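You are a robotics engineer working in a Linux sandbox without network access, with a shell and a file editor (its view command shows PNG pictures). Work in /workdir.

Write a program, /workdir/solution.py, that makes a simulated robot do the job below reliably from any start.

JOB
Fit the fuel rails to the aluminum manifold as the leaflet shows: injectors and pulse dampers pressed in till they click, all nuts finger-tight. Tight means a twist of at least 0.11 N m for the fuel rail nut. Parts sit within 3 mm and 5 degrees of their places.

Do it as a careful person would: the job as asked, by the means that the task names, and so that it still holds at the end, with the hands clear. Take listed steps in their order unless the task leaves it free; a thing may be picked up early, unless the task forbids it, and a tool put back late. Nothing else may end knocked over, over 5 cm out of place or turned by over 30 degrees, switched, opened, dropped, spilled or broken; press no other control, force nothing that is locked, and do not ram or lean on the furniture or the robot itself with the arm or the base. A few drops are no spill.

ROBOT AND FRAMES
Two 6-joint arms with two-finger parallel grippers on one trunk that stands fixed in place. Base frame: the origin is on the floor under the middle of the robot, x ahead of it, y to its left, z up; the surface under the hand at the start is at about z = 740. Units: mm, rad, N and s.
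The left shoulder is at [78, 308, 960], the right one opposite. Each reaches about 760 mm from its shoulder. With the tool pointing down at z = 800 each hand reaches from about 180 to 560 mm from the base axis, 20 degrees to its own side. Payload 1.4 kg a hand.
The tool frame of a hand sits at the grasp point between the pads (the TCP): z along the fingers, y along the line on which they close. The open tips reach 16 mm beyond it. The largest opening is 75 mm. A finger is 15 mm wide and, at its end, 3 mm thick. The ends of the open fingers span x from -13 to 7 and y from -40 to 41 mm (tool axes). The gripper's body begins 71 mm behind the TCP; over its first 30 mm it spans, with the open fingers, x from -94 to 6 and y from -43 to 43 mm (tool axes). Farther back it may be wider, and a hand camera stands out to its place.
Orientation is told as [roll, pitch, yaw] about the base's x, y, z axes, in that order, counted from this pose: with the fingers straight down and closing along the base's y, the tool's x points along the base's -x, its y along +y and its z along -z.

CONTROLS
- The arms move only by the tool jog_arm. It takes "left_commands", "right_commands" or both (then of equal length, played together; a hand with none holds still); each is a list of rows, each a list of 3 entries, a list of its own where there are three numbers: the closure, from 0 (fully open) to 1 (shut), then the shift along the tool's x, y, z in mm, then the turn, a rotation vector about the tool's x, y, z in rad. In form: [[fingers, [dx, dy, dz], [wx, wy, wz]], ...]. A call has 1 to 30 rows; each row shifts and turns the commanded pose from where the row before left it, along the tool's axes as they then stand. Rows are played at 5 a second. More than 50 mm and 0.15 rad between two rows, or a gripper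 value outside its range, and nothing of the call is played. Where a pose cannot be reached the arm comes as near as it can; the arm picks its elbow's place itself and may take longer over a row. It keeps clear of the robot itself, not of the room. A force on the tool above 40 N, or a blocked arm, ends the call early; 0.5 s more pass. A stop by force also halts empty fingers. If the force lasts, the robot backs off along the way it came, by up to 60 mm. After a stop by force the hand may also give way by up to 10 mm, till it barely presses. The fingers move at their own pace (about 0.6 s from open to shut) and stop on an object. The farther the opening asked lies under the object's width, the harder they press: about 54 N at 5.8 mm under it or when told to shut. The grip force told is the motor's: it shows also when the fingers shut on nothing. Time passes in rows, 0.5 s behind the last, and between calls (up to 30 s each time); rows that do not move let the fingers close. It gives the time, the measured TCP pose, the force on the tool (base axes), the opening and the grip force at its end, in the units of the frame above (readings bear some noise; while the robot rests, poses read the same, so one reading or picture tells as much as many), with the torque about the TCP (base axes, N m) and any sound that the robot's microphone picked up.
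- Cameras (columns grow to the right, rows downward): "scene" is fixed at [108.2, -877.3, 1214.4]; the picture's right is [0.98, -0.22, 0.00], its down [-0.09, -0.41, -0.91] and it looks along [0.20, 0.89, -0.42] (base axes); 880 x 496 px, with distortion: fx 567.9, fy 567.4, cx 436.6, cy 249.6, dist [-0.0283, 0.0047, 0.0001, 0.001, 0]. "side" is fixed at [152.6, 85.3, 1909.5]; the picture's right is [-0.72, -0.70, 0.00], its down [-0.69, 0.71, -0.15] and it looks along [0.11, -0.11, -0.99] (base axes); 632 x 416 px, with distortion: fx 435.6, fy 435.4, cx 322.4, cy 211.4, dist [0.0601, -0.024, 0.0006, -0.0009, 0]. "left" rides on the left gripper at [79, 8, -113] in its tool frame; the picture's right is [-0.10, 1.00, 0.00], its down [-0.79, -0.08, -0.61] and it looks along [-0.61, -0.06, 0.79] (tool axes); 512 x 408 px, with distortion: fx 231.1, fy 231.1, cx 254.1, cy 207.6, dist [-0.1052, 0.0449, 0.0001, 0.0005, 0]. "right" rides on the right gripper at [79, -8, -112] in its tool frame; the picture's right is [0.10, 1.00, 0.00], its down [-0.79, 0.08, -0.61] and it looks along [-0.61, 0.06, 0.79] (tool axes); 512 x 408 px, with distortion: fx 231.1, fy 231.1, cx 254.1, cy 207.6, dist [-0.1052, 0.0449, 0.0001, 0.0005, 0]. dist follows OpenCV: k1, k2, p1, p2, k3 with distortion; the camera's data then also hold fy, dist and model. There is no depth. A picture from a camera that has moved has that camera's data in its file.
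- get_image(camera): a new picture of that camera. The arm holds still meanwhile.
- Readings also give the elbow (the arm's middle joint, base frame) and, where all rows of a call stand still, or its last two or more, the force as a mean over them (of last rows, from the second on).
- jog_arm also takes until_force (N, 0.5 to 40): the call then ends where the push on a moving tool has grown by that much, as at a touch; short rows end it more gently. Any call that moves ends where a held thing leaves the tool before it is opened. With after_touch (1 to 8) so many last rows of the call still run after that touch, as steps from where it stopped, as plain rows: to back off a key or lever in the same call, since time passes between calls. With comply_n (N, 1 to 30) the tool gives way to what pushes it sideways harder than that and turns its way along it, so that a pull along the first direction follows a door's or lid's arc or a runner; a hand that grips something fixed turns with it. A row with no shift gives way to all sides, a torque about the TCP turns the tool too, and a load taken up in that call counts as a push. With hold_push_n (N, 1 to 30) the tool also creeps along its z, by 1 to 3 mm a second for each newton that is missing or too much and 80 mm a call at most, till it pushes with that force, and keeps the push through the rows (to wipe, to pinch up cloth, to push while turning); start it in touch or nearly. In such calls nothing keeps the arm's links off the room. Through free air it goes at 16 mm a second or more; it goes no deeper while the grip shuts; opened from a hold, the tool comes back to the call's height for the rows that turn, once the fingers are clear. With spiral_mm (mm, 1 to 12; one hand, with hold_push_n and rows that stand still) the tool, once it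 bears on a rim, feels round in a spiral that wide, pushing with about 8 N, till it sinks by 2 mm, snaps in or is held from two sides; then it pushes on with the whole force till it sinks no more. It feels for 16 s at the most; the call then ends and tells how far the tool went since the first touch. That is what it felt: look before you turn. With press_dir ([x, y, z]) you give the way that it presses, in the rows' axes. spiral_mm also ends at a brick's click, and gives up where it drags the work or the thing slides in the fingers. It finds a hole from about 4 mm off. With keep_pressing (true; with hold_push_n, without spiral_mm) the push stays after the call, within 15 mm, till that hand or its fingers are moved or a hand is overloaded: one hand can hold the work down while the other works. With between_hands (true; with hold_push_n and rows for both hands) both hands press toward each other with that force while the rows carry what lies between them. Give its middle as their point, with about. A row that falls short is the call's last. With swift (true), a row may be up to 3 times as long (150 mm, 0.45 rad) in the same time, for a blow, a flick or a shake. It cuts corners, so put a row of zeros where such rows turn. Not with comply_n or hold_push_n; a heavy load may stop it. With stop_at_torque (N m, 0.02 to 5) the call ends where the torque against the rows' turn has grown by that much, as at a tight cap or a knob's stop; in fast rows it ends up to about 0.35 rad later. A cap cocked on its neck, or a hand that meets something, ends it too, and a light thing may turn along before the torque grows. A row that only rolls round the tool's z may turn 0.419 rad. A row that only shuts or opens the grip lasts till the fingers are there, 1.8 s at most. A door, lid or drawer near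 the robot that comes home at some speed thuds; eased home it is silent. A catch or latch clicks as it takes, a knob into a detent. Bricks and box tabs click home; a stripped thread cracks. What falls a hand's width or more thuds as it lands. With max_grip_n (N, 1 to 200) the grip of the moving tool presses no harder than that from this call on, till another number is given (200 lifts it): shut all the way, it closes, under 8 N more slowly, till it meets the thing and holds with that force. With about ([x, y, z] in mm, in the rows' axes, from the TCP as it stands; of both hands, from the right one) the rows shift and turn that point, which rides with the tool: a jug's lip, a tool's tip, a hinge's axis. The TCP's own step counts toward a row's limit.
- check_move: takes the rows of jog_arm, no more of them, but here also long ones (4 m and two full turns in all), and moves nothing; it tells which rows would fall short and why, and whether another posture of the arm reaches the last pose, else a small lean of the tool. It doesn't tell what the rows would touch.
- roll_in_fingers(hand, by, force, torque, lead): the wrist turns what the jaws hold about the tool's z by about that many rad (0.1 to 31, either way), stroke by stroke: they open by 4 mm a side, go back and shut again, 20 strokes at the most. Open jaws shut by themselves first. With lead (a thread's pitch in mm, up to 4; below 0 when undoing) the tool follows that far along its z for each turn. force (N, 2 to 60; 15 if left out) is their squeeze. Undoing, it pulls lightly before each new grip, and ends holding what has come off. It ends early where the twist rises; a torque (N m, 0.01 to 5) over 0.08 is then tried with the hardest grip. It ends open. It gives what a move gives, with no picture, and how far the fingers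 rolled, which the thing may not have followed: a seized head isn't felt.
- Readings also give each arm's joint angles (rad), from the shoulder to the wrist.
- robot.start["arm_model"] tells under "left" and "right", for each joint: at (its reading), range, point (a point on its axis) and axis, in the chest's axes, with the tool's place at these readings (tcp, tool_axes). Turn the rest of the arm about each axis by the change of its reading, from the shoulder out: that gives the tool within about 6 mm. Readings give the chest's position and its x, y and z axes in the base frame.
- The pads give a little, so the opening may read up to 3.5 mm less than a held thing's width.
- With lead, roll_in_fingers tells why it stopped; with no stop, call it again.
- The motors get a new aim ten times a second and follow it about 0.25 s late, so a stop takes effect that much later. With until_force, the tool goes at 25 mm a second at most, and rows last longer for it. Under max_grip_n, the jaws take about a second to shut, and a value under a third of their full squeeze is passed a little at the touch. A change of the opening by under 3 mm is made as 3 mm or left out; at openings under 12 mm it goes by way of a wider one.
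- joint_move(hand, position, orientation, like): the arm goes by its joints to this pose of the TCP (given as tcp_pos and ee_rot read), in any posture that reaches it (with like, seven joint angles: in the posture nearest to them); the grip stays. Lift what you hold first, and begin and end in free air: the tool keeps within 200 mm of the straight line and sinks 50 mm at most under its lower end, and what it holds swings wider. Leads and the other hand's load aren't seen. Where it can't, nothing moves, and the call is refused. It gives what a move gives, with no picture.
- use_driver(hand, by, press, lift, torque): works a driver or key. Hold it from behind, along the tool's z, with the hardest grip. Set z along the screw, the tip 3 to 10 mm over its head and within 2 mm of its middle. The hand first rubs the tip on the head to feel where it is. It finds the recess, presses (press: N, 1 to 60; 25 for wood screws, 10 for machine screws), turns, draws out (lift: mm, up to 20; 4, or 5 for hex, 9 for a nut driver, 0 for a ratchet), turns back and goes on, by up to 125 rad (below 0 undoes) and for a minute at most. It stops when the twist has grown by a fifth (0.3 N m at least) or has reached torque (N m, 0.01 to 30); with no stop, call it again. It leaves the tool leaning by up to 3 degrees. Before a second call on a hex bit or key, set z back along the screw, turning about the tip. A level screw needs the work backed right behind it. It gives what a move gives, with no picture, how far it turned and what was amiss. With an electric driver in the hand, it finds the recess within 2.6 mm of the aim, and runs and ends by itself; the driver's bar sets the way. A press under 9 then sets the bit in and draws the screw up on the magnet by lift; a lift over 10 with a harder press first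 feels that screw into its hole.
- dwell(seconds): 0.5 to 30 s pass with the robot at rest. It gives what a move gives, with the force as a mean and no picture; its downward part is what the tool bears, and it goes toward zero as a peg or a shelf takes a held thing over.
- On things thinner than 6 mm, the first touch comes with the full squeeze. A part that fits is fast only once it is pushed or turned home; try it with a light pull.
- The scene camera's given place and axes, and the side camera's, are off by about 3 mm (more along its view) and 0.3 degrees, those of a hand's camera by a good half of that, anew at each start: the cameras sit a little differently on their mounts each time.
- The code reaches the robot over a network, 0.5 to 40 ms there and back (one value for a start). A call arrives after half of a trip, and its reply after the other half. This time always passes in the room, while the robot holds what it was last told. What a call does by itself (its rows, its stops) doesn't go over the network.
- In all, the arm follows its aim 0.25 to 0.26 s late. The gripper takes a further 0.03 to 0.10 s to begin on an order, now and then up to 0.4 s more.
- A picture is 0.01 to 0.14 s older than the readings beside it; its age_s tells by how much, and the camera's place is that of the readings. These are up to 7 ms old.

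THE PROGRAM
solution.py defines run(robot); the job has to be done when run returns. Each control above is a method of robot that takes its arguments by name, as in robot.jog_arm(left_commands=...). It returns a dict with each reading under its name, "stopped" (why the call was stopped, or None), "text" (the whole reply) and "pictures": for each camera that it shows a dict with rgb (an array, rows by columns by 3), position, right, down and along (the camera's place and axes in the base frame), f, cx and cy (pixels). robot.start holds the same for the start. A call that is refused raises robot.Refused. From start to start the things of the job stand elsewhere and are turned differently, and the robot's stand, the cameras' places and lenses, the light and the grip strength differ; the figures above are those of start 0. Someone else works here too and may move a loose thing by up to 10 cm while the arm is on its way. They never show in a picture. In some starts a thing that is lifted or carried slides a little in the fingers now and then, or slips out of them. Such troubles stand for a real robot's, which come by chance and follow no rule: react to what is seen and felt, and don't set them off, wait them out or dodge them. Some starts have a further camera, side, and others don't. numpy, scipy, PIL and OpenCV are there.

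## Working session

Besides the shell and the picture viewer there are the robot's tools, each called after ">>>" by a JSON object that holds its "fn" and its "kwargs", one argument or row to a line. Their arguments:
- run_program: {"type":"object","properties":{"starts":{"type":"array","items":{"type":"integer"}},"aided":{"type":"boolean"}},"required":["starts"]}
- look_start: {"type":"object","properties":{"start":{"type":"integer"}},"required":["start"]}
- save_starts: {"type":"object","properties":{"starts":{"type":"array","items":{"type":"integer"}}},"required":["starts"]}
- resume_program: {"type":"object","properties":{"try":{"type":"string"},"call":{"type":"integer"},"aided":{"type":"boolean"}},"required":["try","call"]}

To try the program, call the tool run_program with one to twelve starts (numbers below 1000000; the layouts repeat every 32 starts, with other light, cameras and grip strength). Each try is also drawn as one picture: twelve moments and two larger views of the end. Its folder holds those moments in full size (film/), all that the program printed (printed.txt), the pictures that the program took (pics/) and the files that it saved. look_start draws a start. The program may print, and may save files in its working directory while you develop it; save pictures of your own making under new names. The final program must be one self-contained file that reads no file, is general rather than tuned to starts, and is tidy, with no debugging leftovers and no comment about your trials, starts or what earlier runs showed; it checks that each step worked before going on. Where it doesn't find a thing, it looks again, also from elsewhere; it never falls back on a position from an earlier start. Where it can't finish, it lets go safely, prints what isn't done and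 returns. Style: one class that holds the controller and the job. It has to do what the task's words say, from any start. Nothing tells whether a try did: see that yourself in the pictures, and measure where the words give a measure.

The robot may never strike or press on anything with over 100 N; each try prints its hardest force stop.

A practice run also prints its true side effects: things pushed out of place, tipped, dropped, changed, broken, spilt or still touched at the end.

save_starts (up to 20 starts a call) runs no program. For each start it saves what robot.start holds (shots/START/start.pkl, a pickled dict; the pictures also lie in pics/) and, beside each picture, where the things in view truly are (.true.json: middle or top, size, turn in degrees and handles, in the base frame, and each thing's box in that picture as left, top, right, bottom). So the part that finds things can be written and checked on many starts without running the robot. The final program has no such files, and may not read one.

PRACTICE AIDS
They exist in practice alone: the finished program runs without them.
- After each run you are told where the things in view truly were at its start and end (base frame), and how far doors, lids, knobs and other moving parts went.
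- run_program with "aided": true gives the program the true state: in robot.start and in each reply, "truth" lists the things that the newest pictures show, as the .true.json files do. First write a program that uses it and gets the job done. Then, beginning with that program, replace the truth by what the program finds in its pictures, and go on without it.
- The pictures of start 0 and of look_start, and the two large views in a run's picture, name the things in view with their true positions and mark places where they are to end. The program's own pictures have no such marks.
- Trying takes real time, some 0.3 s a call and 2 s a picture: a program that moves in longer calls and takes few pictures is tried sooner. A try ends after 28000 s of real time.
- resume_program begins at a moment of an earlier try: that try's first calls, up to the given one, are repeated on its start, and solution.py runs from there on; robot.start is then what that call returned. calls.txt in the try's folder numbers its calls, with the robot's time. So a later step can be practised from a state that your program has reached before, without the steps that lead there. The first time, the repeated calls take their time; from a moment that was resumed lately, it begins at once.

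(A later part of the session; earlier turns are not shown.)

```bash
cd /workdir; cat src/h_hand.py src/f_plan.py src/z_dev.py
```

```text
    # ----- Handling -----

    def stations(self, part):
        """The sites where a part can be set down to be taken anew."""
        kind, scene = part.kind, self.scene(without=[part])
        cells = np.array([(x, y, BENCH + 10.0) for x in range(230, 620, 15) for y in range(-540, 541, 15)])
        room = clearance(cells, scene, 90) - kind.shape.radius
        out = np.linalg.norm(cells[:, None, :2] - [shoulder(side)[:2] for side in SIDES.values()], axis=2)
        merit = np.minimum(room, 45) / 15 - np.abs(out.min(1) - 350) / 80 + 1.5 * (out.max(1) < 560)
        merit = np.where(room > 16, merit, -np.inf)
        sites = []
        for _ in range(3 if kind.name == "rail" else 9):
            if np.isinf(merit.max()):
                break
            spot = cells[merit.argmax()]
            merit[np.linalg.norm(cells - spot, axis=1) < 75] = -np.inf
            for rest, toll in zip(kind.rests, kind.tolls):
                T = resting(kind, rest, BENCH)
                T = shift(*-apply(T, kind.shape.middle)[:2], 0) @ T
                sites += [site(shift(*spot[:2], 0) @ yaw @ T, toll=toll)
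                          for yaw in SPINS[:1 if kind.round and abs(rest[2]) > 0.9 else None:2]]
        for T in self.sockets(kind) if kind.name == "injector" else ():
            if clearance(apply(T, [(0, 0, 30)]), scene, 30)[0] > 10:
                sites += [site(T @ yaw, COLLAR, 1.0, RACK) for yaw in SPINS[::2]]
        return sites

    def depth_of(self, part):
        """How far a loose part has to be lifted to be out of the hole that it stands in."""
        point = apply(part.pose, part.kind.shape.corners)
        point = point[point[:, 2].argmin()]
        return max(max(self.levels_at(point, 0)) - point[2], 0.0)

    def plan(self, part, seat, arm=None, makeshift=False):
        """The cost and the holds that bring a part to a seat, from where it lies or from the hand of an arm."""
        sites = [site(part.pose, self.depth_of(part)), site(self.manifold @ seat.place, seat.depth, anchor=seat)]
        scene, more, held = self.scene(without=[part]), [], None
        if arm:
            held = int(arm is self.arms[1])
            more = [Record(tools=[arm.grasp], widths=[arm.opening], demerits=[0.0], plays=[min(PLAY, WIDEST - arm.opening)])]
        elif makeshift:
            more = makeshift_grasps(self.arms, part, sites[0].depth, scene, self.random)
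        cost, holds = plan_moves(self.arms, part.kind, sites, scene, more, held)
        if cost > (5 if arm else 9):
            cost, holds = plan_moves(self.arms, part.kind, sites + self.stations(part), scene, more, held)
        return cost, holds

    def confirm(self, part, view):
        """Refines a resting part's pose from a near picture; gives the small move that it made, or None."""
        kind, scene = part.kind, self.scene(without=[part])
        found = fit([view], kind.shape, part.pose, resting_prior(part.pose), scene, (10, 7, 5, 3, 2, 2), most=300)
        spots = apply(found.pose, kind.spots)
        spots = spots[shown(view, spots, scene)]
        merit = found.score * showing(view, kind.paint, project(view, spots[None])).mean() if len(spots) > 8 else 0
        old, new = apply(part.pose, kind.shape.middle), apply(found.pose, kind.shape.middle)
        log("   confirm", kind.name, round(merit, 2), new - old)
        DEBUG.append((view, kind, found))
        if merit < 0.4:
            return None
        twist = swing(part.pose[:3, 2], found.pose[:3, 2]) if kind.round else found.pose @ inverse(part.pose)
        yaw = 0 if kind.round and abs(part.pose[2, 2]) > 0.9 else turn_of(twist)[2]
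        move = shift(new - old) @ turn(yaw * Z, old)
        part.pose = move @ part.pose
        return move

    def measure_grasp(self, arm, view, doubt=1.0):
        """Finds how the held part sits in the fingers; gives whether it is seen there."""
        kind, tool = arm.held.kind, view.pose @ inverse(true_mount(arm))
        T = tool @ inverse(arm.grasp)
        spread = np.array([2.5 * doubt, 0.7, 2.5 * doubt, 0.03, 0.1 * doubt, 0.03])
        prior = stiffness(spread[:3], spread[3:], tool[:3, :3])
        own = T[:3, 2] if kind.name == "injector" else T[:3, 0] * (kind.name == "rail")
        turns = np.linalg.inv(prior[3:, 3:]) + np.outer(own, own) * (0.1 * doubt) ** 2
        prior[3:, 3:] = np.linalg.inv(turns)
        prior, best = pivoted(prior, tool[:3, 3] - T[:3, 3]), None
        for attempt in range(8):
            step = self.random.normal(0, 1.5 * spread) * (attempt > 0)
            guess = tool @ shift(step[:3]) @ turn(step[3:]) @ inverse(arm.grasp)
            found = fit([view], kind.shape, guess, prior, self.scene(), (8, 5, 3, 2, 2), mean=T, most=300)
            best = found if best is None or found.score > best.score else best
            if best.score > 0.55:
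                break
        change = inverse(arm.grasp) @ inverse(best.pose) @ tool
        log("   grasp", attempt, round(best.score, 2), round(best.count), change[:3, 3], turn_of(change) * 57)
        DEBUG.append((view, kind, best))
        if best.score > 0.3:
            arm.grasp = inverse(best.pose) @ tool
        return best.score > 0.3

    def take(self, part, hold):
        """Picks a part up as planned; gives whether it is in the hand."""
        arm, back = hold.arm, shift(0, 0, -STAND_OFF)
        arm.closure = 1 - (hold.width + hold.play) / WIDEST
        if not self.go(arm, readings_for(arm, hold.pose @ hold.grasp @ back)):
            return False
        view = self.look(arm)
        move = self.confirm(part, view)
        if move is None:
            part.worth = 0.1
            self.notice(view)
            return False
        target = move @ hold.pose @ hold.grasp
        self.glide(arm, target @ shift(0, 0, -0.8 * STAND_OFF), target @ shift(0, 0, -16))
        self.settle(arm, target, -8 * target[:3, 2], 1.2, tries=3)
        miss = (inverse(target) @ self.tool(arm))[:3, 3]
        self.grip(arm, 0)
        log("   shut", round(arm.opening, 1), round(hold.width, 1), miss)
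        if not -5 < arm.opening - hold.width < 2.5:
            self.let_go(hold)
            return False
        arm.held, arm.grasp = part, hold.grasp @ shift(miss[0], 0, miss[2])
        lifted = shift(0, 0, hold.site.depth + HOVER) @ self.tool(arm)
        return self.glide(arm, lifted) and self.measure_grasp(arm, self.look(arm))

    def let_go(self, hold):
        """Opens the fingers and draws them back."""
        arm = hold.arm
        if arm.held:
            arm.held.pose, arm.held = self.tool(arm) @ inverse(arm.grasp), None
        tool = self.tool(arm)
        self.grip(arm, hold.width + hold.play)
        return self.glide(arm, tool @ shift(0, 0, -STAND_OFF))

    def anchor_seen(self, view, anchor):
        """How the picture shows the manifold or the board that a site belongs to moved from its listed pose."""
        if anchor is None:
            return np.eye(4)
        shape, T = next(((board.shape, T) for board, T in self.boards if board is anchor), (MANIFOLD, self.manifold))
        scene = [thing for thing in self.scene() if thing[0] is not shape] + self.loads()
        prior = stiffness([4, 4, 2], 0.01 if shape is MANIFOLD else 0.003)
        found = fit([view], shape, T, prior, scene, (8, 5, 3, 2, 2), most=900)
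        log("   anchor", round(found.score, 2), round(found.count), difference(found.pose, T) * [1, 1, 1, 57, 57, 57])
        DEBUG.append((view, Record(shape=shape, name="anchor"), found))
        return found.pose @ inverse(T) if found.score > (0.35 if shape is MANIFOLD else 0.22) else np.eye(4)

    def hover(self, hold):
        """Carries the held part to just above its site, and gives the pose there as the hand's camera sees it."""
        arm = hold.arm
        if not self.go(arm, readings_for(arm, shift(0, 0, hold.site.depth + HOVER) @ hold.pose @ arm.grasp)):
            return None
        view = self.look(arm)
        move = self.anchor_seen(view, hold.site.anchor)
        return move @ hold.pose if self.measure_grasp(arm, view) else None

    def height(self, arm, place):
        """How far the held part stands above a place."""
        return (self.tool(arm) @ inverse(arm.grasp))[2, 3] - place[2, 3]

    def lower(self, hold, place):
        """Feels the held part into the mouth of its site and lets it down; gives whether it went in."""
        arm, depth = hold.arm, hold.site.depth
        foot = inverse(arm.grasp)[:3, 3]
        ahead = unit((place[:3, 3] - (place @ arm.grasp @ arm.mount)[:3, 3]) * [1, 1, 0])
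        for along, across in ((0, 0), (1.7, 0), (-1.7, 0), (0, 1.5), (0, -1.5), (3.2, 0), (-3.2, 0)) if depth else ():
            aim = shift(along * ahead + across * np.cross(Z, ahead)) @ place @ arm.grasp
            self.settle(arm, shift(0, 0, depth + 2.5) @ aim, 6 * Z, 0.7, foot)
            self.glide(arm, shift(0, 0, depth - 8) @ aim, speed=0.1)
            log("   feel", along, across, difference(self.tool(arm) @ inverse(arm.grasp), shift(0, 0, depth) @ place) * [1, 1, 1, 57, 57, 57], arm.force)
            if self.height(arm, place) < depth - 4.5:
                break
            self.glide(arm, shift(0, 0, 7) @ self.tool(arm))
        else:
            if depth:
                return False
        here = self.tool(arm) if depth else place @ arm.grasp
        self.glide(arm, shift(0, 0, (place @ arm.grasp)[2, 3] - here[2, 3] - 1.5) @ here, speed=0.15)
        log("   down", difference(self.tool(arm) @ inverse(arm.grasp), place) * [1, 1, 1, 57, 57, 57], arm.force)
        return True

    def press(self, arm, point, most):
        """Pushes down at a point of the tool, harder and harder; gives whether something clicked."""
        here, clicked = self.tool(arm), False
        for low in np.arange(0, most, 8.0):
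            self.bear(arm, [here] * 4, np.outer(low + np.array([3, 6, 8, 8]), -Z), point)
            clicked = "snap" in self.reply["text"] or "click" in self.reply["text"]
            log("   press", low + 8, difference(self.tool(arm), here) * [1, 1, 1, 57, 57, 57], arm.force)
            if clicked or self.reply["stopped"]:
                break
        self.bear(arm, [here] * 4, np.outer([0.6 * low, 0.3 * low, 1, 1], -Z), point)
        return clicked

    def stroke_of(self, arm, place, grasp, scene):
        """The widest turn of the hand about a nut's axis: the headings at its two ends, the higher first."""
        yaws = np.radians(np.arange(0, 360, 5))
        angles = readings_for(arm, np.array([shift(0, 0, up) @ place for up in (0, 25)])[:, None] @ spin(2, yaws) @ grasp)
        free = (slack(arm, angles) > 0.035).all(0)
        if free.any():
            free[free] = room_for(arm, angles[0, free], scene, 28, horizon=4) > 1
        runs = [list(rows) for able, rows in itertools.groupby(range(144), lambda k: free[k % 72]) if able]
        rows = max(runs, key=len, default=[0])
        return np.radians(5 * rows[-1]), np.radians(5 * rows[0])

    def fitted(self, name, place):
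        return [seat.part for seat in self.seats[name] if seat.part and np.linalg.norm((seat.part.pose - place)[:2, 3]) < 20]

    def leave(self, hold):
        """Sets the held part down at a station."""
        arm, part, place = hold.arm, hold.arm.held, self.hover(hold)
        if place is None or not self.lower(hold, place):
            return False
        self.let_go(hold)
        part.pose = place
        return True

    def install(self, hold):
        """Puts the held part into its seat."""
        arm, part, seat, place = hold.arm, hold.arm.held, hold.site.anchor, self.hover(hold)
        if place is None or not self.lower(hold, place):
            return False
        foot = inverse(arm.grasp)[:3, 3]
        done = self.press(arm, foot, 32 if part.kind.name in ("injector", "damper") else 16)
        self.let_go(hold)
        part.pose, part.seat, seat.part = self.manifold @ seat.place, seat, part
        return True

    def fit_all(self, kind):
        """Fills all seats of a kind."""
        for _ in range(8):
            seat = next((seat for seat in self.seats[kind.name] if seat.part is None), None)
            if seat is None:
                return True
            arm = next((arm for arm in self.arms if arm.held), None)
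            if arm:
                cost, holds = self.plan(arm.held, seat, arm)
                log("PLAN", round(cost, 1), " | ".join(map(tell, holds)))
                log("DONE", (self.install if len(holds) == 1 else self.leave)(holds[0]))
                HOOK[0](self, arm)
            else:
                for makeshift in (False, True):
                    plans = [(self.plan(part, seat, makeshift=makeshift), part) for part in self.loose(kind)]
                    (cost, holds), part = min(plans, key=lambda item: item[0][0])
                    if holds:
                        break
                log("PLAN", np.array([c for (c, _), _ in plans]), " | ".join(map(tell, holds)))
                log("TAKEN", self.take(part, holds[0]))
        return False


# ---------------------------------------------------------------------------
# Planning: the cheapest chain of grasps and set-downs that takes a part to its seat
# ---------------------------------------------------------------------------

STAND_OFF = 30.0  # how far back along the fingers the hand comes from
HOVER = 12.0     # how high a part hangs over the mouth of its place


def site(T, depth=0.0, toll=0.0, anchor=None):
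    """A pose in which a part can be taken or left."""
    return Record(pose=T, depth=depth, toll=toll, anchor=anchor)


def strain(arm, angles):
    """The demerit of postures near a joint's limit or with the elbow nearly straight."""
    return 1.5 * np.exp(-np.maximum(slack(arm, angles), 0) / 0.06) + 2 * np.maximum(-0.6 - angles[..., 2], 0)


def approach_poses(tools, depth):
    """For each grasping tool pose: itself, the stand-off behind it, and two on its way up."""
    rises = np.zeros((2, len(tools), 4, 4))
    rises[..., 2, 3] = np.multiply.outer([0.5, 1.0], depth + HOVER + 4)
    return np.stack([tools, tools @ shift(0, 0, -STAND_OFF), *(tools + rises)])


def joined(*tables):
    """Records of arrays, end to end."""
    return Record(**{name: np.concatenate([getattr(table, name) for table in tables]) for name in vars(tables[0])})


def picked(table, rows):
    return Record(**{name: column[rows] for name, column in vars(table).items()})


def makeshift_grasps(arms, part, depth, scene, random, count=40000):
    """Grasps drawn at random that reach a part in an awkward place, the best first."""
    kind, draw = part.kind, random.uniform
    long = int(kind.name != "rail") * 2
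    low, high = kind.shape.corners[:, long].min(), kind.shape.corners[:, long].max()
    lines = spin(long, draw(-np.pi, np.pi, count))
    lines[:, :3, 3] = 22.7 * Z if kind.name == "rail" else 0
    lines[:, long, 3] = draw(low + 2, high - 2, count)
    if kind.name != "rail" and abs(part.pose[2, 2]) < 0.9:
        lines[::5] = shift(0, 0, (low + high) / 2) @ spin(0, np.pi / 2)
    bites = np.tile(np.eye(4), (count, 1, 1))
    bites[:, 0, 3], bites[:, 2, 3] = draw(-4, 5, count), np.minimum(draw(-13, -3, count), draw(-13, 3, count))
    tools = lines @ spin(1, draw(-np.pi, np.pi, count)) @ FINGERS_DOWN @ bites
    axes = part.pose[2, :3] @ tools[:, :3, :3]
    tools = tools[(axes[:, 2] < -0.38) & (np.abs(axes[:, 1]) < 0.7)]
    found = []
    for arm in arms:
        able = tools[slack(arm, readings_for(arm, part.pose @ tools, sag=False)) > 0]
        grasps = pinches(kind.pinched, able[:1500], kind.give)
        grasps.plays = np.minimum(draw(4.5, 11, len(grasps.plays)), WIDEST - grasps.widths)
        angles = readings_for(arm, approach_poses(part.pose @ grasps.tools, np.full(len(grasps.plays), depth)))
        able = (slack(arm, angles) > 0).all(0)
        grasps, angles = picked(grasps, able), angles[:, able]
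        if able.any():
            gap = room_for(arm, angles, scene, grasps.widths + grasps.plays, horizon=8).min(0)
            grasps.demerits += 1 + 12 / grasps.plays + 3 * (part.pose[2, :3] @ grasps.tools[:, :3, :3])[:, 1] ** 2
            cost = grasps.demerits + crowding(gap) + strain(arm, angles).max(0)
            found.append(picked(grasps, np.argsort(cost)[:min(np.isfinite(cost).sum(), 25)]))
    return found


def crowding(gap, least=0.3):
    """The demerit of a narrow gap."""
    return np.where(gap > least, 1.5 * np.exp(-np.maximum(gap, -9) / 2), np.inf)


def possible_holds(arms, kind, sites, grasps, free):
    """All ways of holding the part at each site that an arm can reach with the hand above the bench.

    The fingers close nearly level, but for the grasps that are marked as free.
    """
    poses = (np.array([s.pose for s in sites])[:, None] @ kind.twins).reshape(-1, 4, 4)
    ups = poses[:, 2, :3]
    slope = 0.78 if kind.name == "rail" else 0.02 if kind.round else 0.3
    slope = np.where(np.isin(np.arange(len(poses)) // len(kind.twins), (0, 1)), max(slope, 0.14), slope)
    rows, grasp = np.nonzero((ups @ grasps[:, :3, 2].T < -0.38)
                             & (np.abs(ups @ grasps[:, :3, 1].T) < np.maximum(slope[:, None], 0.7 * free)))
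    tools = poses[rows] @ grasps[grasp]
    edge = HAND_BALLS[np.abs(HAND_BALLS[:, 0] + 20) > 10]
    above = (tools[:, 2, ::2] @ edge[:, :3:2].T - edge[:, 3]).min(1) + tools[:, 2, 3] > BENCH + 0.5
    rows, grasp, tools = rows[above], grasp[above], tools[above]
    found = []
    for index, arm in enumerate(arms):
        angles = readings_for(arm, tools, sag=False)
        able = slack(arm, angles) > 0
        found.append((rows[able], grasp[able], np.full(able.sum(), index), strain(arm, angles[able])))
    rows, grasp, arm, cost = map(np.concatenate, zip(*found))
    return Record(poses=poses, rows=rows, site=rows // len(kind.twins), grasp=grasp, arm=arm, cost=cost)


def plan_moves(arms, kind, sites, scene, more=(), held=None):
    """The cheapest way from sites[0] to sites[1], as a cost and a list of holds that take and leave in turn.

    More grasps than the usual may be given. With held, an arm's index, the way begins in that hand, in the last grasp.
    """
    table = joined(kind.grasps, *more)
    grasps, widths, demerits = table.tools, table.widths, table.demerits
    h = possible_holds(arms, kind, sites, grasps, np.arange(len(grasps)) >= len(kind.grasps.tools))
    hold, depth = h.grasp * len(arms) + h.arm, np.array([s.depth for s in sites])[h.site]
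    cost = h.cost + 1.5 + demerits[h.grasp] + np.array([s.toll for s in sites])[h.site] / 2
    if kind.name == "injector":
        cost += 6.0 * (h.site == 1) * (np.abs(widths[h.grasp] - 29) > 3)
    if kind.name == "nut":
        cost += (h.site == 1) * 40 / np.maximum(np.bincount(hold, h.site == 1)[hold], 1)
    present, held = (None, False) if held is None else ((len(grasps) - 1) * len(arms) + held, True)
    if held:
        cost[(h.site == 0) | ((h.grasp == len(grasps) - 1) & (hold != present))] = np.inf
    checked = np.isinf(cost)

    def distances(source, allowed, first_hold=None):
        to_site, to_hold = np.full(len(sites), np.inf), np.full(len(grasps) * len(arms), np.inf)
        if first_hold is None:
            to_site[source] = 0
        else:
            to_hold[first_hold] = 0
        for _ in range(5):
            np.minimum.at(to_hold, hold, np.where(allowed, to_site[h.site] + cost, np.inf))
            np.minimum.at(to_site, h.site, to_hold[hold] + cost)
        return to_site, to_hold

    while True:
        (out_site, out_hold), (back_site, back_hold) = distances(0, h.site != 1, present), distances(1, h.site != 0)
        if np.isinf(out_site[1]):
            return np.inf, []
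        taking, leaving = cost + back_hold[hold], cost + back_site[h.site]
        chain = [] if held else [np.argmin(np.where(h.site == 0, taking, np.inf))]
        while len(chain) < 1 or len(chain) % 2 != held or h.site[chain[-1]] != 1:
            if len(chain) % 2 != held:
                chain.append(np.argmin(np.where(hold == (hold[chain[-1]] if chain else present), leaving, np.inf)))
            else:
                chain.append(np.argmin(np.where(h.site == h.site[chain[-1]], taking, np.inf)))
        if checked[chain].all():
            return out_site[1], [Record(arm=arms[h.arm[k]], site=sites[h.site[k]], pose=h.poses[h.rows[k]],
                                        grasp=grasps[h.grasp[k]], width=widths[h.grasp[k]],
                                        play=table.plays[h.grasp[k]]) for k in chain]
        through = np.where(checked, np.inf, np.minimum(out_site[h.site] + taking, out_hold[hold] + leaving))
        batch = np.union1d(np.argsort(through)[:120], chain)
        batch = batch[~checked[batch]]
        checked[batch] = True
        for index, arm in enumerate(arms):
            rows = batch[h.arm[batch] == index]
            angles = readings_for(arm, approach_poses(h.poses[h.rows[rows]] @ grasps[h.grasp[rows]], depth[rows]))
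            able = (slack(arm, angles) > 0).all(0)
            cost[rows[~able]] = np.inf
            rows, angles = rows[able], angles[:, able]
            if len(rows):
                gap = room_for(arm, angles, scene, (widths + table.plays)[h.grasp[rows]], horizon=8).min(0)
                cost[rows] += crowding(gap, np.where(hold[rows] == present, -1.5, 0.3)) + 0.3 * strain(arm, angles[1:]).max(0)


import pickle, sys, time, os
DEBUG = []
T0 = time.time()
JOB = [None]
HOOK = [lambda *a: 0]


def tell(h):
    T=h.pose@h.grasp;a=h.site.anchor
    return f"{h.arm.name[0]}@{'rack' if a is RACK else 'seat' if a else ''}{h.pose[:2,3].round().astype(int)} t{np.degrees(np.arccos(np.clip(h.pose[2,2],-1,1))):.0f} l{np.degrees(np.arccos(-T[2,2])):.0f} w{h.width:.1f}"
np.set_printoptions(precision=2, suppress=True, linewidth=170)


def log(*words):
    job = JOB[0]
    print("%4.0f #%d" % (job.reply["clock"] if job else 0, getattr(getattr(job, "robot", 0), "calls", 0)), *words, flush=True)


def keep(view):
    view.number = JOB[0].robot.calls
    os.makedirs("views", exist_ok=True)
    slim = {k: x for k, x in vars(view).items() if k not in ("likeness", "own", "arm", "image")}
    slim.update(name=view.arm.name, errors=view.arm.errors.copy(), mount=view.arm.mount, side=view.arm.side,
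                jpg=cv2.imencode(".png", np.clip(view.image + 0.5, 0, 255).astype(np.uint8))[1])
    pickle.dump(slim, open("views/%d.pkl" % view.number, "wb"))
```

```bash
cd /workdir; cat src/d_parts.py; cat spy.py; cat exp.py; cat solution.py; cat build.py; cat ed.py; cat m.py
```

```text
# ---------------------------------------------------------------------------
# The things of the job, each with its z axis up as it is fitted and its origin at its foot
# ---------------------------------------------------------------------------

PLATE_FOOT, PLATE_TOP, BOSS_TOP, PORT_TOP, POST_TOP, STUD_TOP = 1.8, 9.8, 31.4, 55.7, 62.0, 110.9
BORES = [(x, y) for x in (66, -66) for y in (-90, 0, 90)]
STUDS = [(x, y) for x in (90, -90) for y in (-45, 45)]
ALONG_X = turn(Y * np.pi / 2)


def mark(radius, height, x=0.0, y=0.0):
    """The dark mouth of a round hole."""
    return rod("hole", radius, height - 0.1, height + 0.05, shift(x, y, 0))


def manifold_shape():
    solids = [slab("alloy", 84, 146, PLATE_FOOT, PLATE_TOP, 14), slab("alloy", 42, 128, PORT_TOP - 7, PORT_TOP, 14)]
    for x, y in BORES:
        port = shift(20 * np.sign(x), y, 0)
        solids += [slab("alloy", 18.5, 32, PLATE_TOP, PORT_TOP - 7, 10, port),
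                   slab("hole", 14.7, 27.8, PORT_TOP - 0.1, PORT_TOP + 0.05, 9.6, port),
                   rod("alloy", 12.8, PLATE_TOP, BOSS_TOP, shift(x, y, 0)), mark(7.3, BOSS_TOP, x, y)]
    for x, y in STUDS:
        at = shift(x, y, 0)
        solids += [rod("alloy", 15, PLATE_FOOT, PLATE_TOP, at), lathe("alloy", [(PLATE_TOP, 12), (21.8, 8.9)], at),
                   rod("alloy", 8.9, PLATE_TOP, POST_TOP, at), rod("black", 3.4, POST_TOP, STUD_TOP - 13.7, at),
                   lathe("black", [(STUD_TOP - 13.7, 3.72), (STUD_TOP - 1.5, 3.72), (STUD_TOP, 2.2)], at),
                   mark(4.13, PLATE_TOP, 66 * np.sign(x), 132 * np.sign(y))]
    return body(solids, 3)


MANIFOLD = manifold_shape()
LEAFLET_LEAN = 0.53
LEAFLET = body([slab("paper", 0.5, 210, 0, 297, place=shift(0, 0, 9) @ turn(LEAFLET_LEAN * Y))], 6)


def wedge(half_width):
    """The room that the leaflet and its stand take, from the foot of its face back."""
    return body([solid("paper", [(x, y, z) for y in (-half_width, half_width)
                                 for x, z in ((-6, 0), (148, 268), (170, 268), (170, 0))])], 999)


def injector_shape():
    plug = [(x, y, z) for x in (6, 20.7) for y in (-6.1, 6.1) for z in (37, 48.6)]
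    return body([lathe("black", [(0, 3.7), (3.2, 5.8), (14.4, 5.8)]),
                 lathe("seal", [(6.4, 5.8), (7.2, 6.9), (9.1, 6.9), (9.9, 5.8)]),
                 rod("steel", 9.3, 14.4, 17.2), rod("steel", 8.2, 17.2, 25.4),
                 lathe("teal", [(25.4, 8.2), (48.5, 8.2), (49.5, 7.2)]), rod("teal", 5.2, 49.5, 56),
                 lathe("black", [(55.9, 6.0), (56.8, 6.9), (58.8, 6.9), (59.7, 6.0)]),
                 lathe("teal", [(59.7, 6.4), (62, 6.4), (64, 4.5)]), solid("teal", plug)], 1.5)


def spacer_shape():
    return body([lathe("black", [(0, 7.1), (0.6, 7.6), (36.4, 7.6), (37, 7.1)]),
                 mark(4.2, 37), rod("hole", 4.2, -0.05, 0.1)], 1.5)


def rail_shape():
    axis = shift(0, 0, 22.7) @ ALONG_X
    solids = [rod("red", 8.25, -107.7, 132.2, axis), rod("red", 8.6, 28, 41.8, shift(118, 0, 0)),
              rod("steel", 3.0, -128.5, -107.7, axis, 12)]
    solids += [lathe("red", [(0, 9.2), (1.2, 10.1), (14, 10.1), (17, 7)], shift(x, 0, 0)) for x in (-90, 0, 90)]
    for x in (-45, 45):
        eye, root = rod("red", 10.8, 28.3, 30.9, shift(x, -24, 0)), slab("red", 10.8, 1, 28.3, 30.9, 0, shift(x, -2, 0))
        solids += [solid("red", np.vstack([eye.corners, root.corners])), mark(4.4, 30.9, x, -24)]
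    return body(solids, 2.5)


def nut_shape(sides=6, radius=7.55):
    return body([lathe("brass", [(0, 8.1), (1.3, 8.1), (3.2, 6.5)]),
                 lathe("brass", [(1, radius), (10, radius), (10.8, radius - 0.8)], sides=sides),
                 mark(3.3, 10.8), rod("hole", 3.3, -0.05, 0.1)], 1.0)


def damper_shape():
    return body([lathe("brass", [(0, 3), (1.3, 4.1), (9.9, 4.1)]),
                 lathe("brass", [(9.9, 12.7), (11.2, 15), (17.5, 15.2), (23.9, 14.8), (27, 12.2)])], 1.5)


PLAY = 9.0  # how much wider than the part the fingers usually stand as they come and go


def inside_pad(points):
    """How far inside the outline of a finger's face these points lie, in the tool's axes."""
    x, z = points[..., 0], points[..., 2]
    return np.minimum.reduce([FINGER[0, 0] - z, FINGER[0, 1] - x, z + 60,
                              0.8 * (x - np.interp(-z, -FINGER[:, 0], FINGER[:, 2]))])


def pinches(shape, tools, give=0.45):
    """Of these tool poses in a part's axes, those that pinch it well: centred on it, with their widths and demerits."""
    found, surface = [], shape.points[shape.paints != PAINT["hole"]]
    for T in tools:
        points = apply(inverse(T), surface)
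        depth = inside_pad(points)
        if depth.max() < 2.4 or points[np.abs(points[:, 1]) < 45, 2].min() < -55:
            continue
        faces, contacts = [], []
        for way in (-1, 1):
            out = way * points[:, 1]
            faces.append(out[depth > -1.2].max())
            contacts.append(np.flatnonzero((depth > 0) & (out > faces[-1] - give)))
        if min(map(len, contacts)) < 1:
            continue
        spots = [points[rows][:, ::2] for rows in contacts]
        lengths = [np.hypot(*np.ptp(s, axis=0)) for s in spots]
        hold = min(depth[rows].max() for rows in contacts)
        askew = np.maximum(spots[0].min(0), spots[1].min(0)) - np.minimum(spots[0].max(0), spots[1].max(0))
        if hold > 2.4 and askew.max() < 0.3 and sum(faces) < 66:
            found.append((T @ shift(0, (faces[1] - faces[0]) / 2, 0), sum(faces),
                          14 / hold ** 2 + 4 / (min(lengths) + 2) + 0.002 * np.hypot(*spots[0].mean(0) - [0, 6]) ** 2))
    tools, widths, demerits = zip(*found) if found else (np.zeros((0, 4, 4)), (), ())
    return Record(tools=np.array(tools), widths=np.array(widths), demerits=np.array(demerits),
                  plays=np.full(len(widths), PLAY))


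def grasps_of(shape, lines, leans, give=0.45):
    """The usual grasps. Each line is a frame whose y is a way to close through its origin; the tool leans about it."""
    bites = (-2, 0, 2), (0, 0, 7), (1, 0, 11)
    return pinches(shape, [line @ spin(1, lean) @ FINGERS_DOWN @ shift(np.negative(bite))
                           for line, lean, bite in itertools.product(lines, np.radians(leans), bites)], give)


def kind_of(name, shape, paint, rests, area, lines, leans, balls, twins=(np.eye(4),), pinched=None, give=0.45):
    """A kind of part. Rests are the ways in its own axes that may point up as it lies; twins leave it alike."""
    painted, pinched = body([s for s in shape.solids if s.paint == PAINT[paint]], 99), pinched or shape
    points = np.random.default_rng(0).uniform(painted.corners.min(0), painted.corners.max(0), (6000, 3))
    depth = clearance(points, [(painted, np.eye(4))])
    return Record(name=name, shape=shape, paint=paint, area=area, round=len(twins) > 1, twins=np.array(twins),
                  rests=unit(np.array(rests)[:, :3]), tolls=np.array(rests)[:, 3], balls=np.array(balls, float),
                  spots=points[(depth < -0.5) & (depth > -2)][:90], pinched=pinched, give=give,
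                  grasps=grasps_of(pinched, lines, leans, give))


SPINS = spin(2, np.radians(np.arange(0, 360, 15)))
LEANS = sorted({way * lean for lean in (0, 12, 24, 33, 40, 45, 50, 57, 66, 78, 90) for way in (-1, 1)})
ALL_ROUND = sorted({half + lean for lean in LEANS for half in (0, 180)} - {270})


def part_kinds():
    tube = [shift(x, 0, 22.7) @ spin(0, np.radians(tilt)) @ half for x in (-68, -20, 0, 20, 68)
            for tilt in range(-48, 49, 8) for half in SPINS[::12]]
    return {kind.name: kind for kind in [
        kind_of("injector", injector_shape(), "teal", [(-0.16, 1, -0.02, 0), (-0.16, -1, -0.02, 0)], 550,
                [shift(0, 0, z) @ T for z in (30, 42.8) for T in SPINS], LEANS,
                [(0, 0, z, 8) for z in range(8, 60, 8)] + [(14, 0, 43, 8)]),
        kind_of("spacer", spacer_shape(), "black", [(0, 0, 1, 0), (1, 0, 0, 5)], 300,
                [shift(0, 0, z) for z in (18.5, 28)], LEANS, [(0, 0, z, 7.6) for z in (7.6, 15, 22, 29.4)],
                [*SPINS, *(turn(np.pi * X, 18.5 * Z) @ SPINS)]),
        kind_of("rail", rail_shape(), "red", [(0, 0, 1, 0)], 3000, tube, (-40, -28, -14, 0, 14, 28, 40),
                [(x, 0, 22.7, 9) for x in range(-122, 130, 13)] + [(x, 0, 10, 10) for x in (-90, 0, 90)]
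                + [(x, -26, 29.6, 9) for x in (-45, 45)] + [(118, 0, 34, 9)]),
        kind_of("nut", nut_shape(), "brass", [(0, 0, 1, 0), (0, 0, -1, 0), (1, 0, 0.14, 2)], 150,
                [shift(0, 0, z) for z in (3.5, 7.3, 9.5)], ALL_ROUND, [(0, 0, 5.4, 8)], SPINS, nut_shape(24, 7.1), 1.1),
        kind_of("damper", damper_shape(), "brass", [(0, 0, 1, 2), (0, 0, -1, 0), (1, 0, 0, 3)], 600,
                [shift(0, 0, 17.5)], ALL_ROUND, [(0, 0, 17, 15), (0, 0, 4, 4)], SPINS)]}


def turning_grasp(lean):
    """A grasp on a nut's flats from above, with the fingertips just over its flange."""
    T = spin(1, lean) @ FINGERS_DOWN
    rim = apply(T, [(x, 0, z) for z, x in (*FINGER[2::-1, :2], *FINGER[:3, ::2])])
    low = rim[:, 2].argmin()
    level = rim[low, 2] + 5
    sides = [np.interp(level, edge[:, 2], edge[:, 0]) for edge in (rim[low::-1], rim[low:])]
    return shift(-np.clip(np.mean(sides), rim[low, 0] - 5, rim[low, 0] + 5), 0, 2.4 - rim[low, 2]) @ T


TURNING_GRASPS = [turning_grasp(lean) for lean in np.radians(np.arange(-54, 55, 6))]


def board(half_x, half_y, height, usual, holes):
    """A wooden tray with its holes (x, y, radius), and its usual place beside the manifold."""
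    shape = body([slab("wood", half_x, half_y, 0, height, 4), *[mark(r, height, x, y) for x, y, r in holes]], 3)
    return Record(shape=shape, half=np.array([half_x, half_y]), height=height, usual=usual, holes=np.array(holes))


RACK = board(89, 70, 22.4, (-16, 292), [(x, y, 7.6) for x in (-58, 0, 58) for y in (-31, 31)])
TRAY = board(95, 97.5, 16, (-16, -300), [(x, y, 8.7) for x in (62, 7.5) for y in (60.5, 8)]
             + [(x, -54, 5.5) for x in (65.5, 1.5)])
COLLAR = 14.4
RAIL_FOOT = POST_TOP + 37 - 28.3


def seats():
    """Where each part belongs, in the manifold's axes, and how far it has to be lowered into its place."""
    rails = [shift(66, 0, RAIL_FOOT) @ spin(2, np.pi / 2), shift(-66, 0, RAIL_FOOT) @ spin(2, -np.pi / 2)]
    places = {"injector": ([shift(x, y, BOSS_TOP - COLLAR) @ spin(2, -np.pi / 2) for x, y in BORES], COLLAR),
              "spacer": ([shift(x, y, POST_TOP) for x, y in STUDS], STUD_TOP - POST_TOP),
              "rail": (rails, 12.0),
              "nut": ([shift(x, y, STUD_TOP - 2) for x, y in STUDS], 2.0),
              "damper": ([T @ shift(118, 0, 41.8 - 9.9) for T in rails], 9.9)}
    return {name: [Record(place=T, depth=depth, part=None) for T in poses] for name, (poses, depth) in places.items()}
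from dev import *
import core,os,traceback,re
cv2.setNumThreads(1)
STD=re.compile(r'^(clock|left_|right_|chest|left joints allow|right joints allow)|joints allow a turn')
class Spy:
    def __init__(s,robot,calls=0): s.robot=robot;s.start=robot.start;s.Refused=robot.Refused;s.calls=calls;s.truth=robot.start.get('truth')
    def __getattr__(s,name):
        def f(**k):
            s.calls+=1
            try: r=getattr(s.robot,name)(**k)
            except s.Refused as e: core.log('REFUSED',name,e);raise
            if r.get('truth'): s.truth=r['truth']
            t=' / '.join(l for l in r['text'].split('\n') if l.strip() and not STD.search(l))
            if name!='get_image' and t: core.log(name,r['stopped'],'>>',t[:420])
            return r
        return f
class P(pickle.Pickler):
    def persistent_id(s,o): return s.ids.get(id(o))
def consts(j): return {**{'kind'+n:k for n,k in j.kinds.items()},'RACK':RACK,'TRAY':TRAY}
def checkpoint(j,tag=''):
    with open(f'state{j.robot.calls}.pkl','wb') as f:
        p=P(f);p.ids={id(o):n for n,o in consts(j).items()};p.dump({k:v for k,v in vars(j).items() if k not in('robot','kinds','reply')})
    core.log('CHECKPOINT',j.robot.calls,tag)
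def restore(robot,run,call,cls=None):
    j=(cls or Job).__new__(cls or Job);j.kinds=part_kinds();u=pickle.Unpickler(open(f'/workdir/runs/{run}/state{call}.pkl','rb'));u.persistent_load=consts(j).get
    vars(j).update(u.load());j.reply={'clock':0};core.JOB[0]=j
    if robot is not None: j.robot=Spy(robot,call);j.reply=robot.start
    return j
def start_no(): return int(re.findall(r'start(\d+)',os.getcwd())[-1])
class Dbg(list):
    "saves each fit as a small picture instead of keeping it"
    def append(s,item):
        v,k,f=item;os.makedirs('fits',exist_ok=True);n=len(os.listdir('fits'))
        big=k.name in('anchor','rail');box=(0,0,512,300) if big else around(v,apply(f.pose,k.shape.middle),60)
        im=draw(v,[(k.shape,f.pose)],f=1.5 if big else 3,box=box) if not big else draw(v,[(k.shape,f.pose)],f=2,box=box)
        cv2.imwrite(f'fits/{v.number}_{n}_{k.name}.png',im[...,::-1])
def truth(j,name,cam='scene'):
    j.robot.get_image(camera=cam)
    return [t for t in j.robot.truth if name in t['name']]
from spy import *
def run(robot):
    j=Job(Spy(robot));core.JOB[0]=j
    try:
        a=j.arms[1]
        for q3 in (-.95,-.5):
            q=np.array([-.3,.9,q3,-.7,.1,.5]);j.follow(a,np.linspace(a.angles,q,20)[1:],rest=2);T=forward(a.side,q)
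            up=backward(a.side,shift(0,0,8)@T);ways=np.sign(q-up);log('q3',q3,'step',(q-up)*1000//1)
            C=lambda x,w:forward(a.side,x+joint_lag(a,x,w))
            for name,tail in (('plain',[1,1]),('relax',[1,1,1,0]),('relax2',[1,1,1,0,0,0]),('long',[1]*8),('longrelax',[1]*8+[0,0])):
                R=[]
                for k in range(10):
                    rows=[C(up,-ways)]*3+[C(up+(q-up)*s,ways) for s in (.4,.8)]+[C(q,ways*w) for w in tail]
                    j.play(a,in_reach_steps(a.command,rows));R.append(np.r_[a.tool[:3,3]-T[:3,3],(a.angles-q)*1000])
                R=np.array(R);log(name,R.mean(0).round(1),R.std(0).round(1))
    except Exception: traceback.print_exc()
import sys,os
os.environ['OMP_NUM_THREADS']='1';os.environ['OPENBLAS_NUM_THREADS']='1'
sys.path.insert(0,'/workdir')
def run(robot):
    sys.stdout=sys.stderr=open('out.txt','w')
    g={};exec(open('/workdir/exp.py').read(),g);g['run'](robot)
import glob,sys,os
src=''.join(open(f).read() for f in sorted(glob.glob('/workdir/src/*.py')))
if open('/workdir/core.py').read()!=src: open('/workdir/core.py','w').write(src)
def sub(f,a,b):
    f='/workdir/src/'+f if '/' not in f else f
    s=open(f).read();assert s.count(a)==1,(s.count(a),a);open(f,'w').write(s.replace(a,b))
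def between(f,a,b,new):
    "replace from the start of a up to (not including) b"
    f='/workdir/src/'+f if '/' not in f else f
    s=open(f).read();assert s.count(a)==1,(s.count(a),a);i=s.index(a);j=s.index(b,i+len(a)) if b else len(s);open(f,'w').write(s[:i]+new+s[j:])
import sys,glob
from dev import *
# m.py run n1 n2 ... : views ; f<n> : fits ; p<n>: pics
r=sys.argv[1];ims=[];L=[]
box=(130,40,390,280);f=2;cols=3
for a in sys.argv[2:]:
    if '=' in a: exec(a);continue
    if a[0]=='f':
        for p in sorted(glob.glob(f'runs/{r}/fits/{a[1:]}_*')): ims.append(cv2.imread(p)[...,::-1]);L.append(p.split('/')[-1][:-4])
    else: ims.append(zoom(u8(view_at(r,int(a))),*box,f));L.append(a)
if os.path.exists('v/a.png'): os.remove('v/a.png')
mont(ims,min(cols,len(ims)),'a',L)
```

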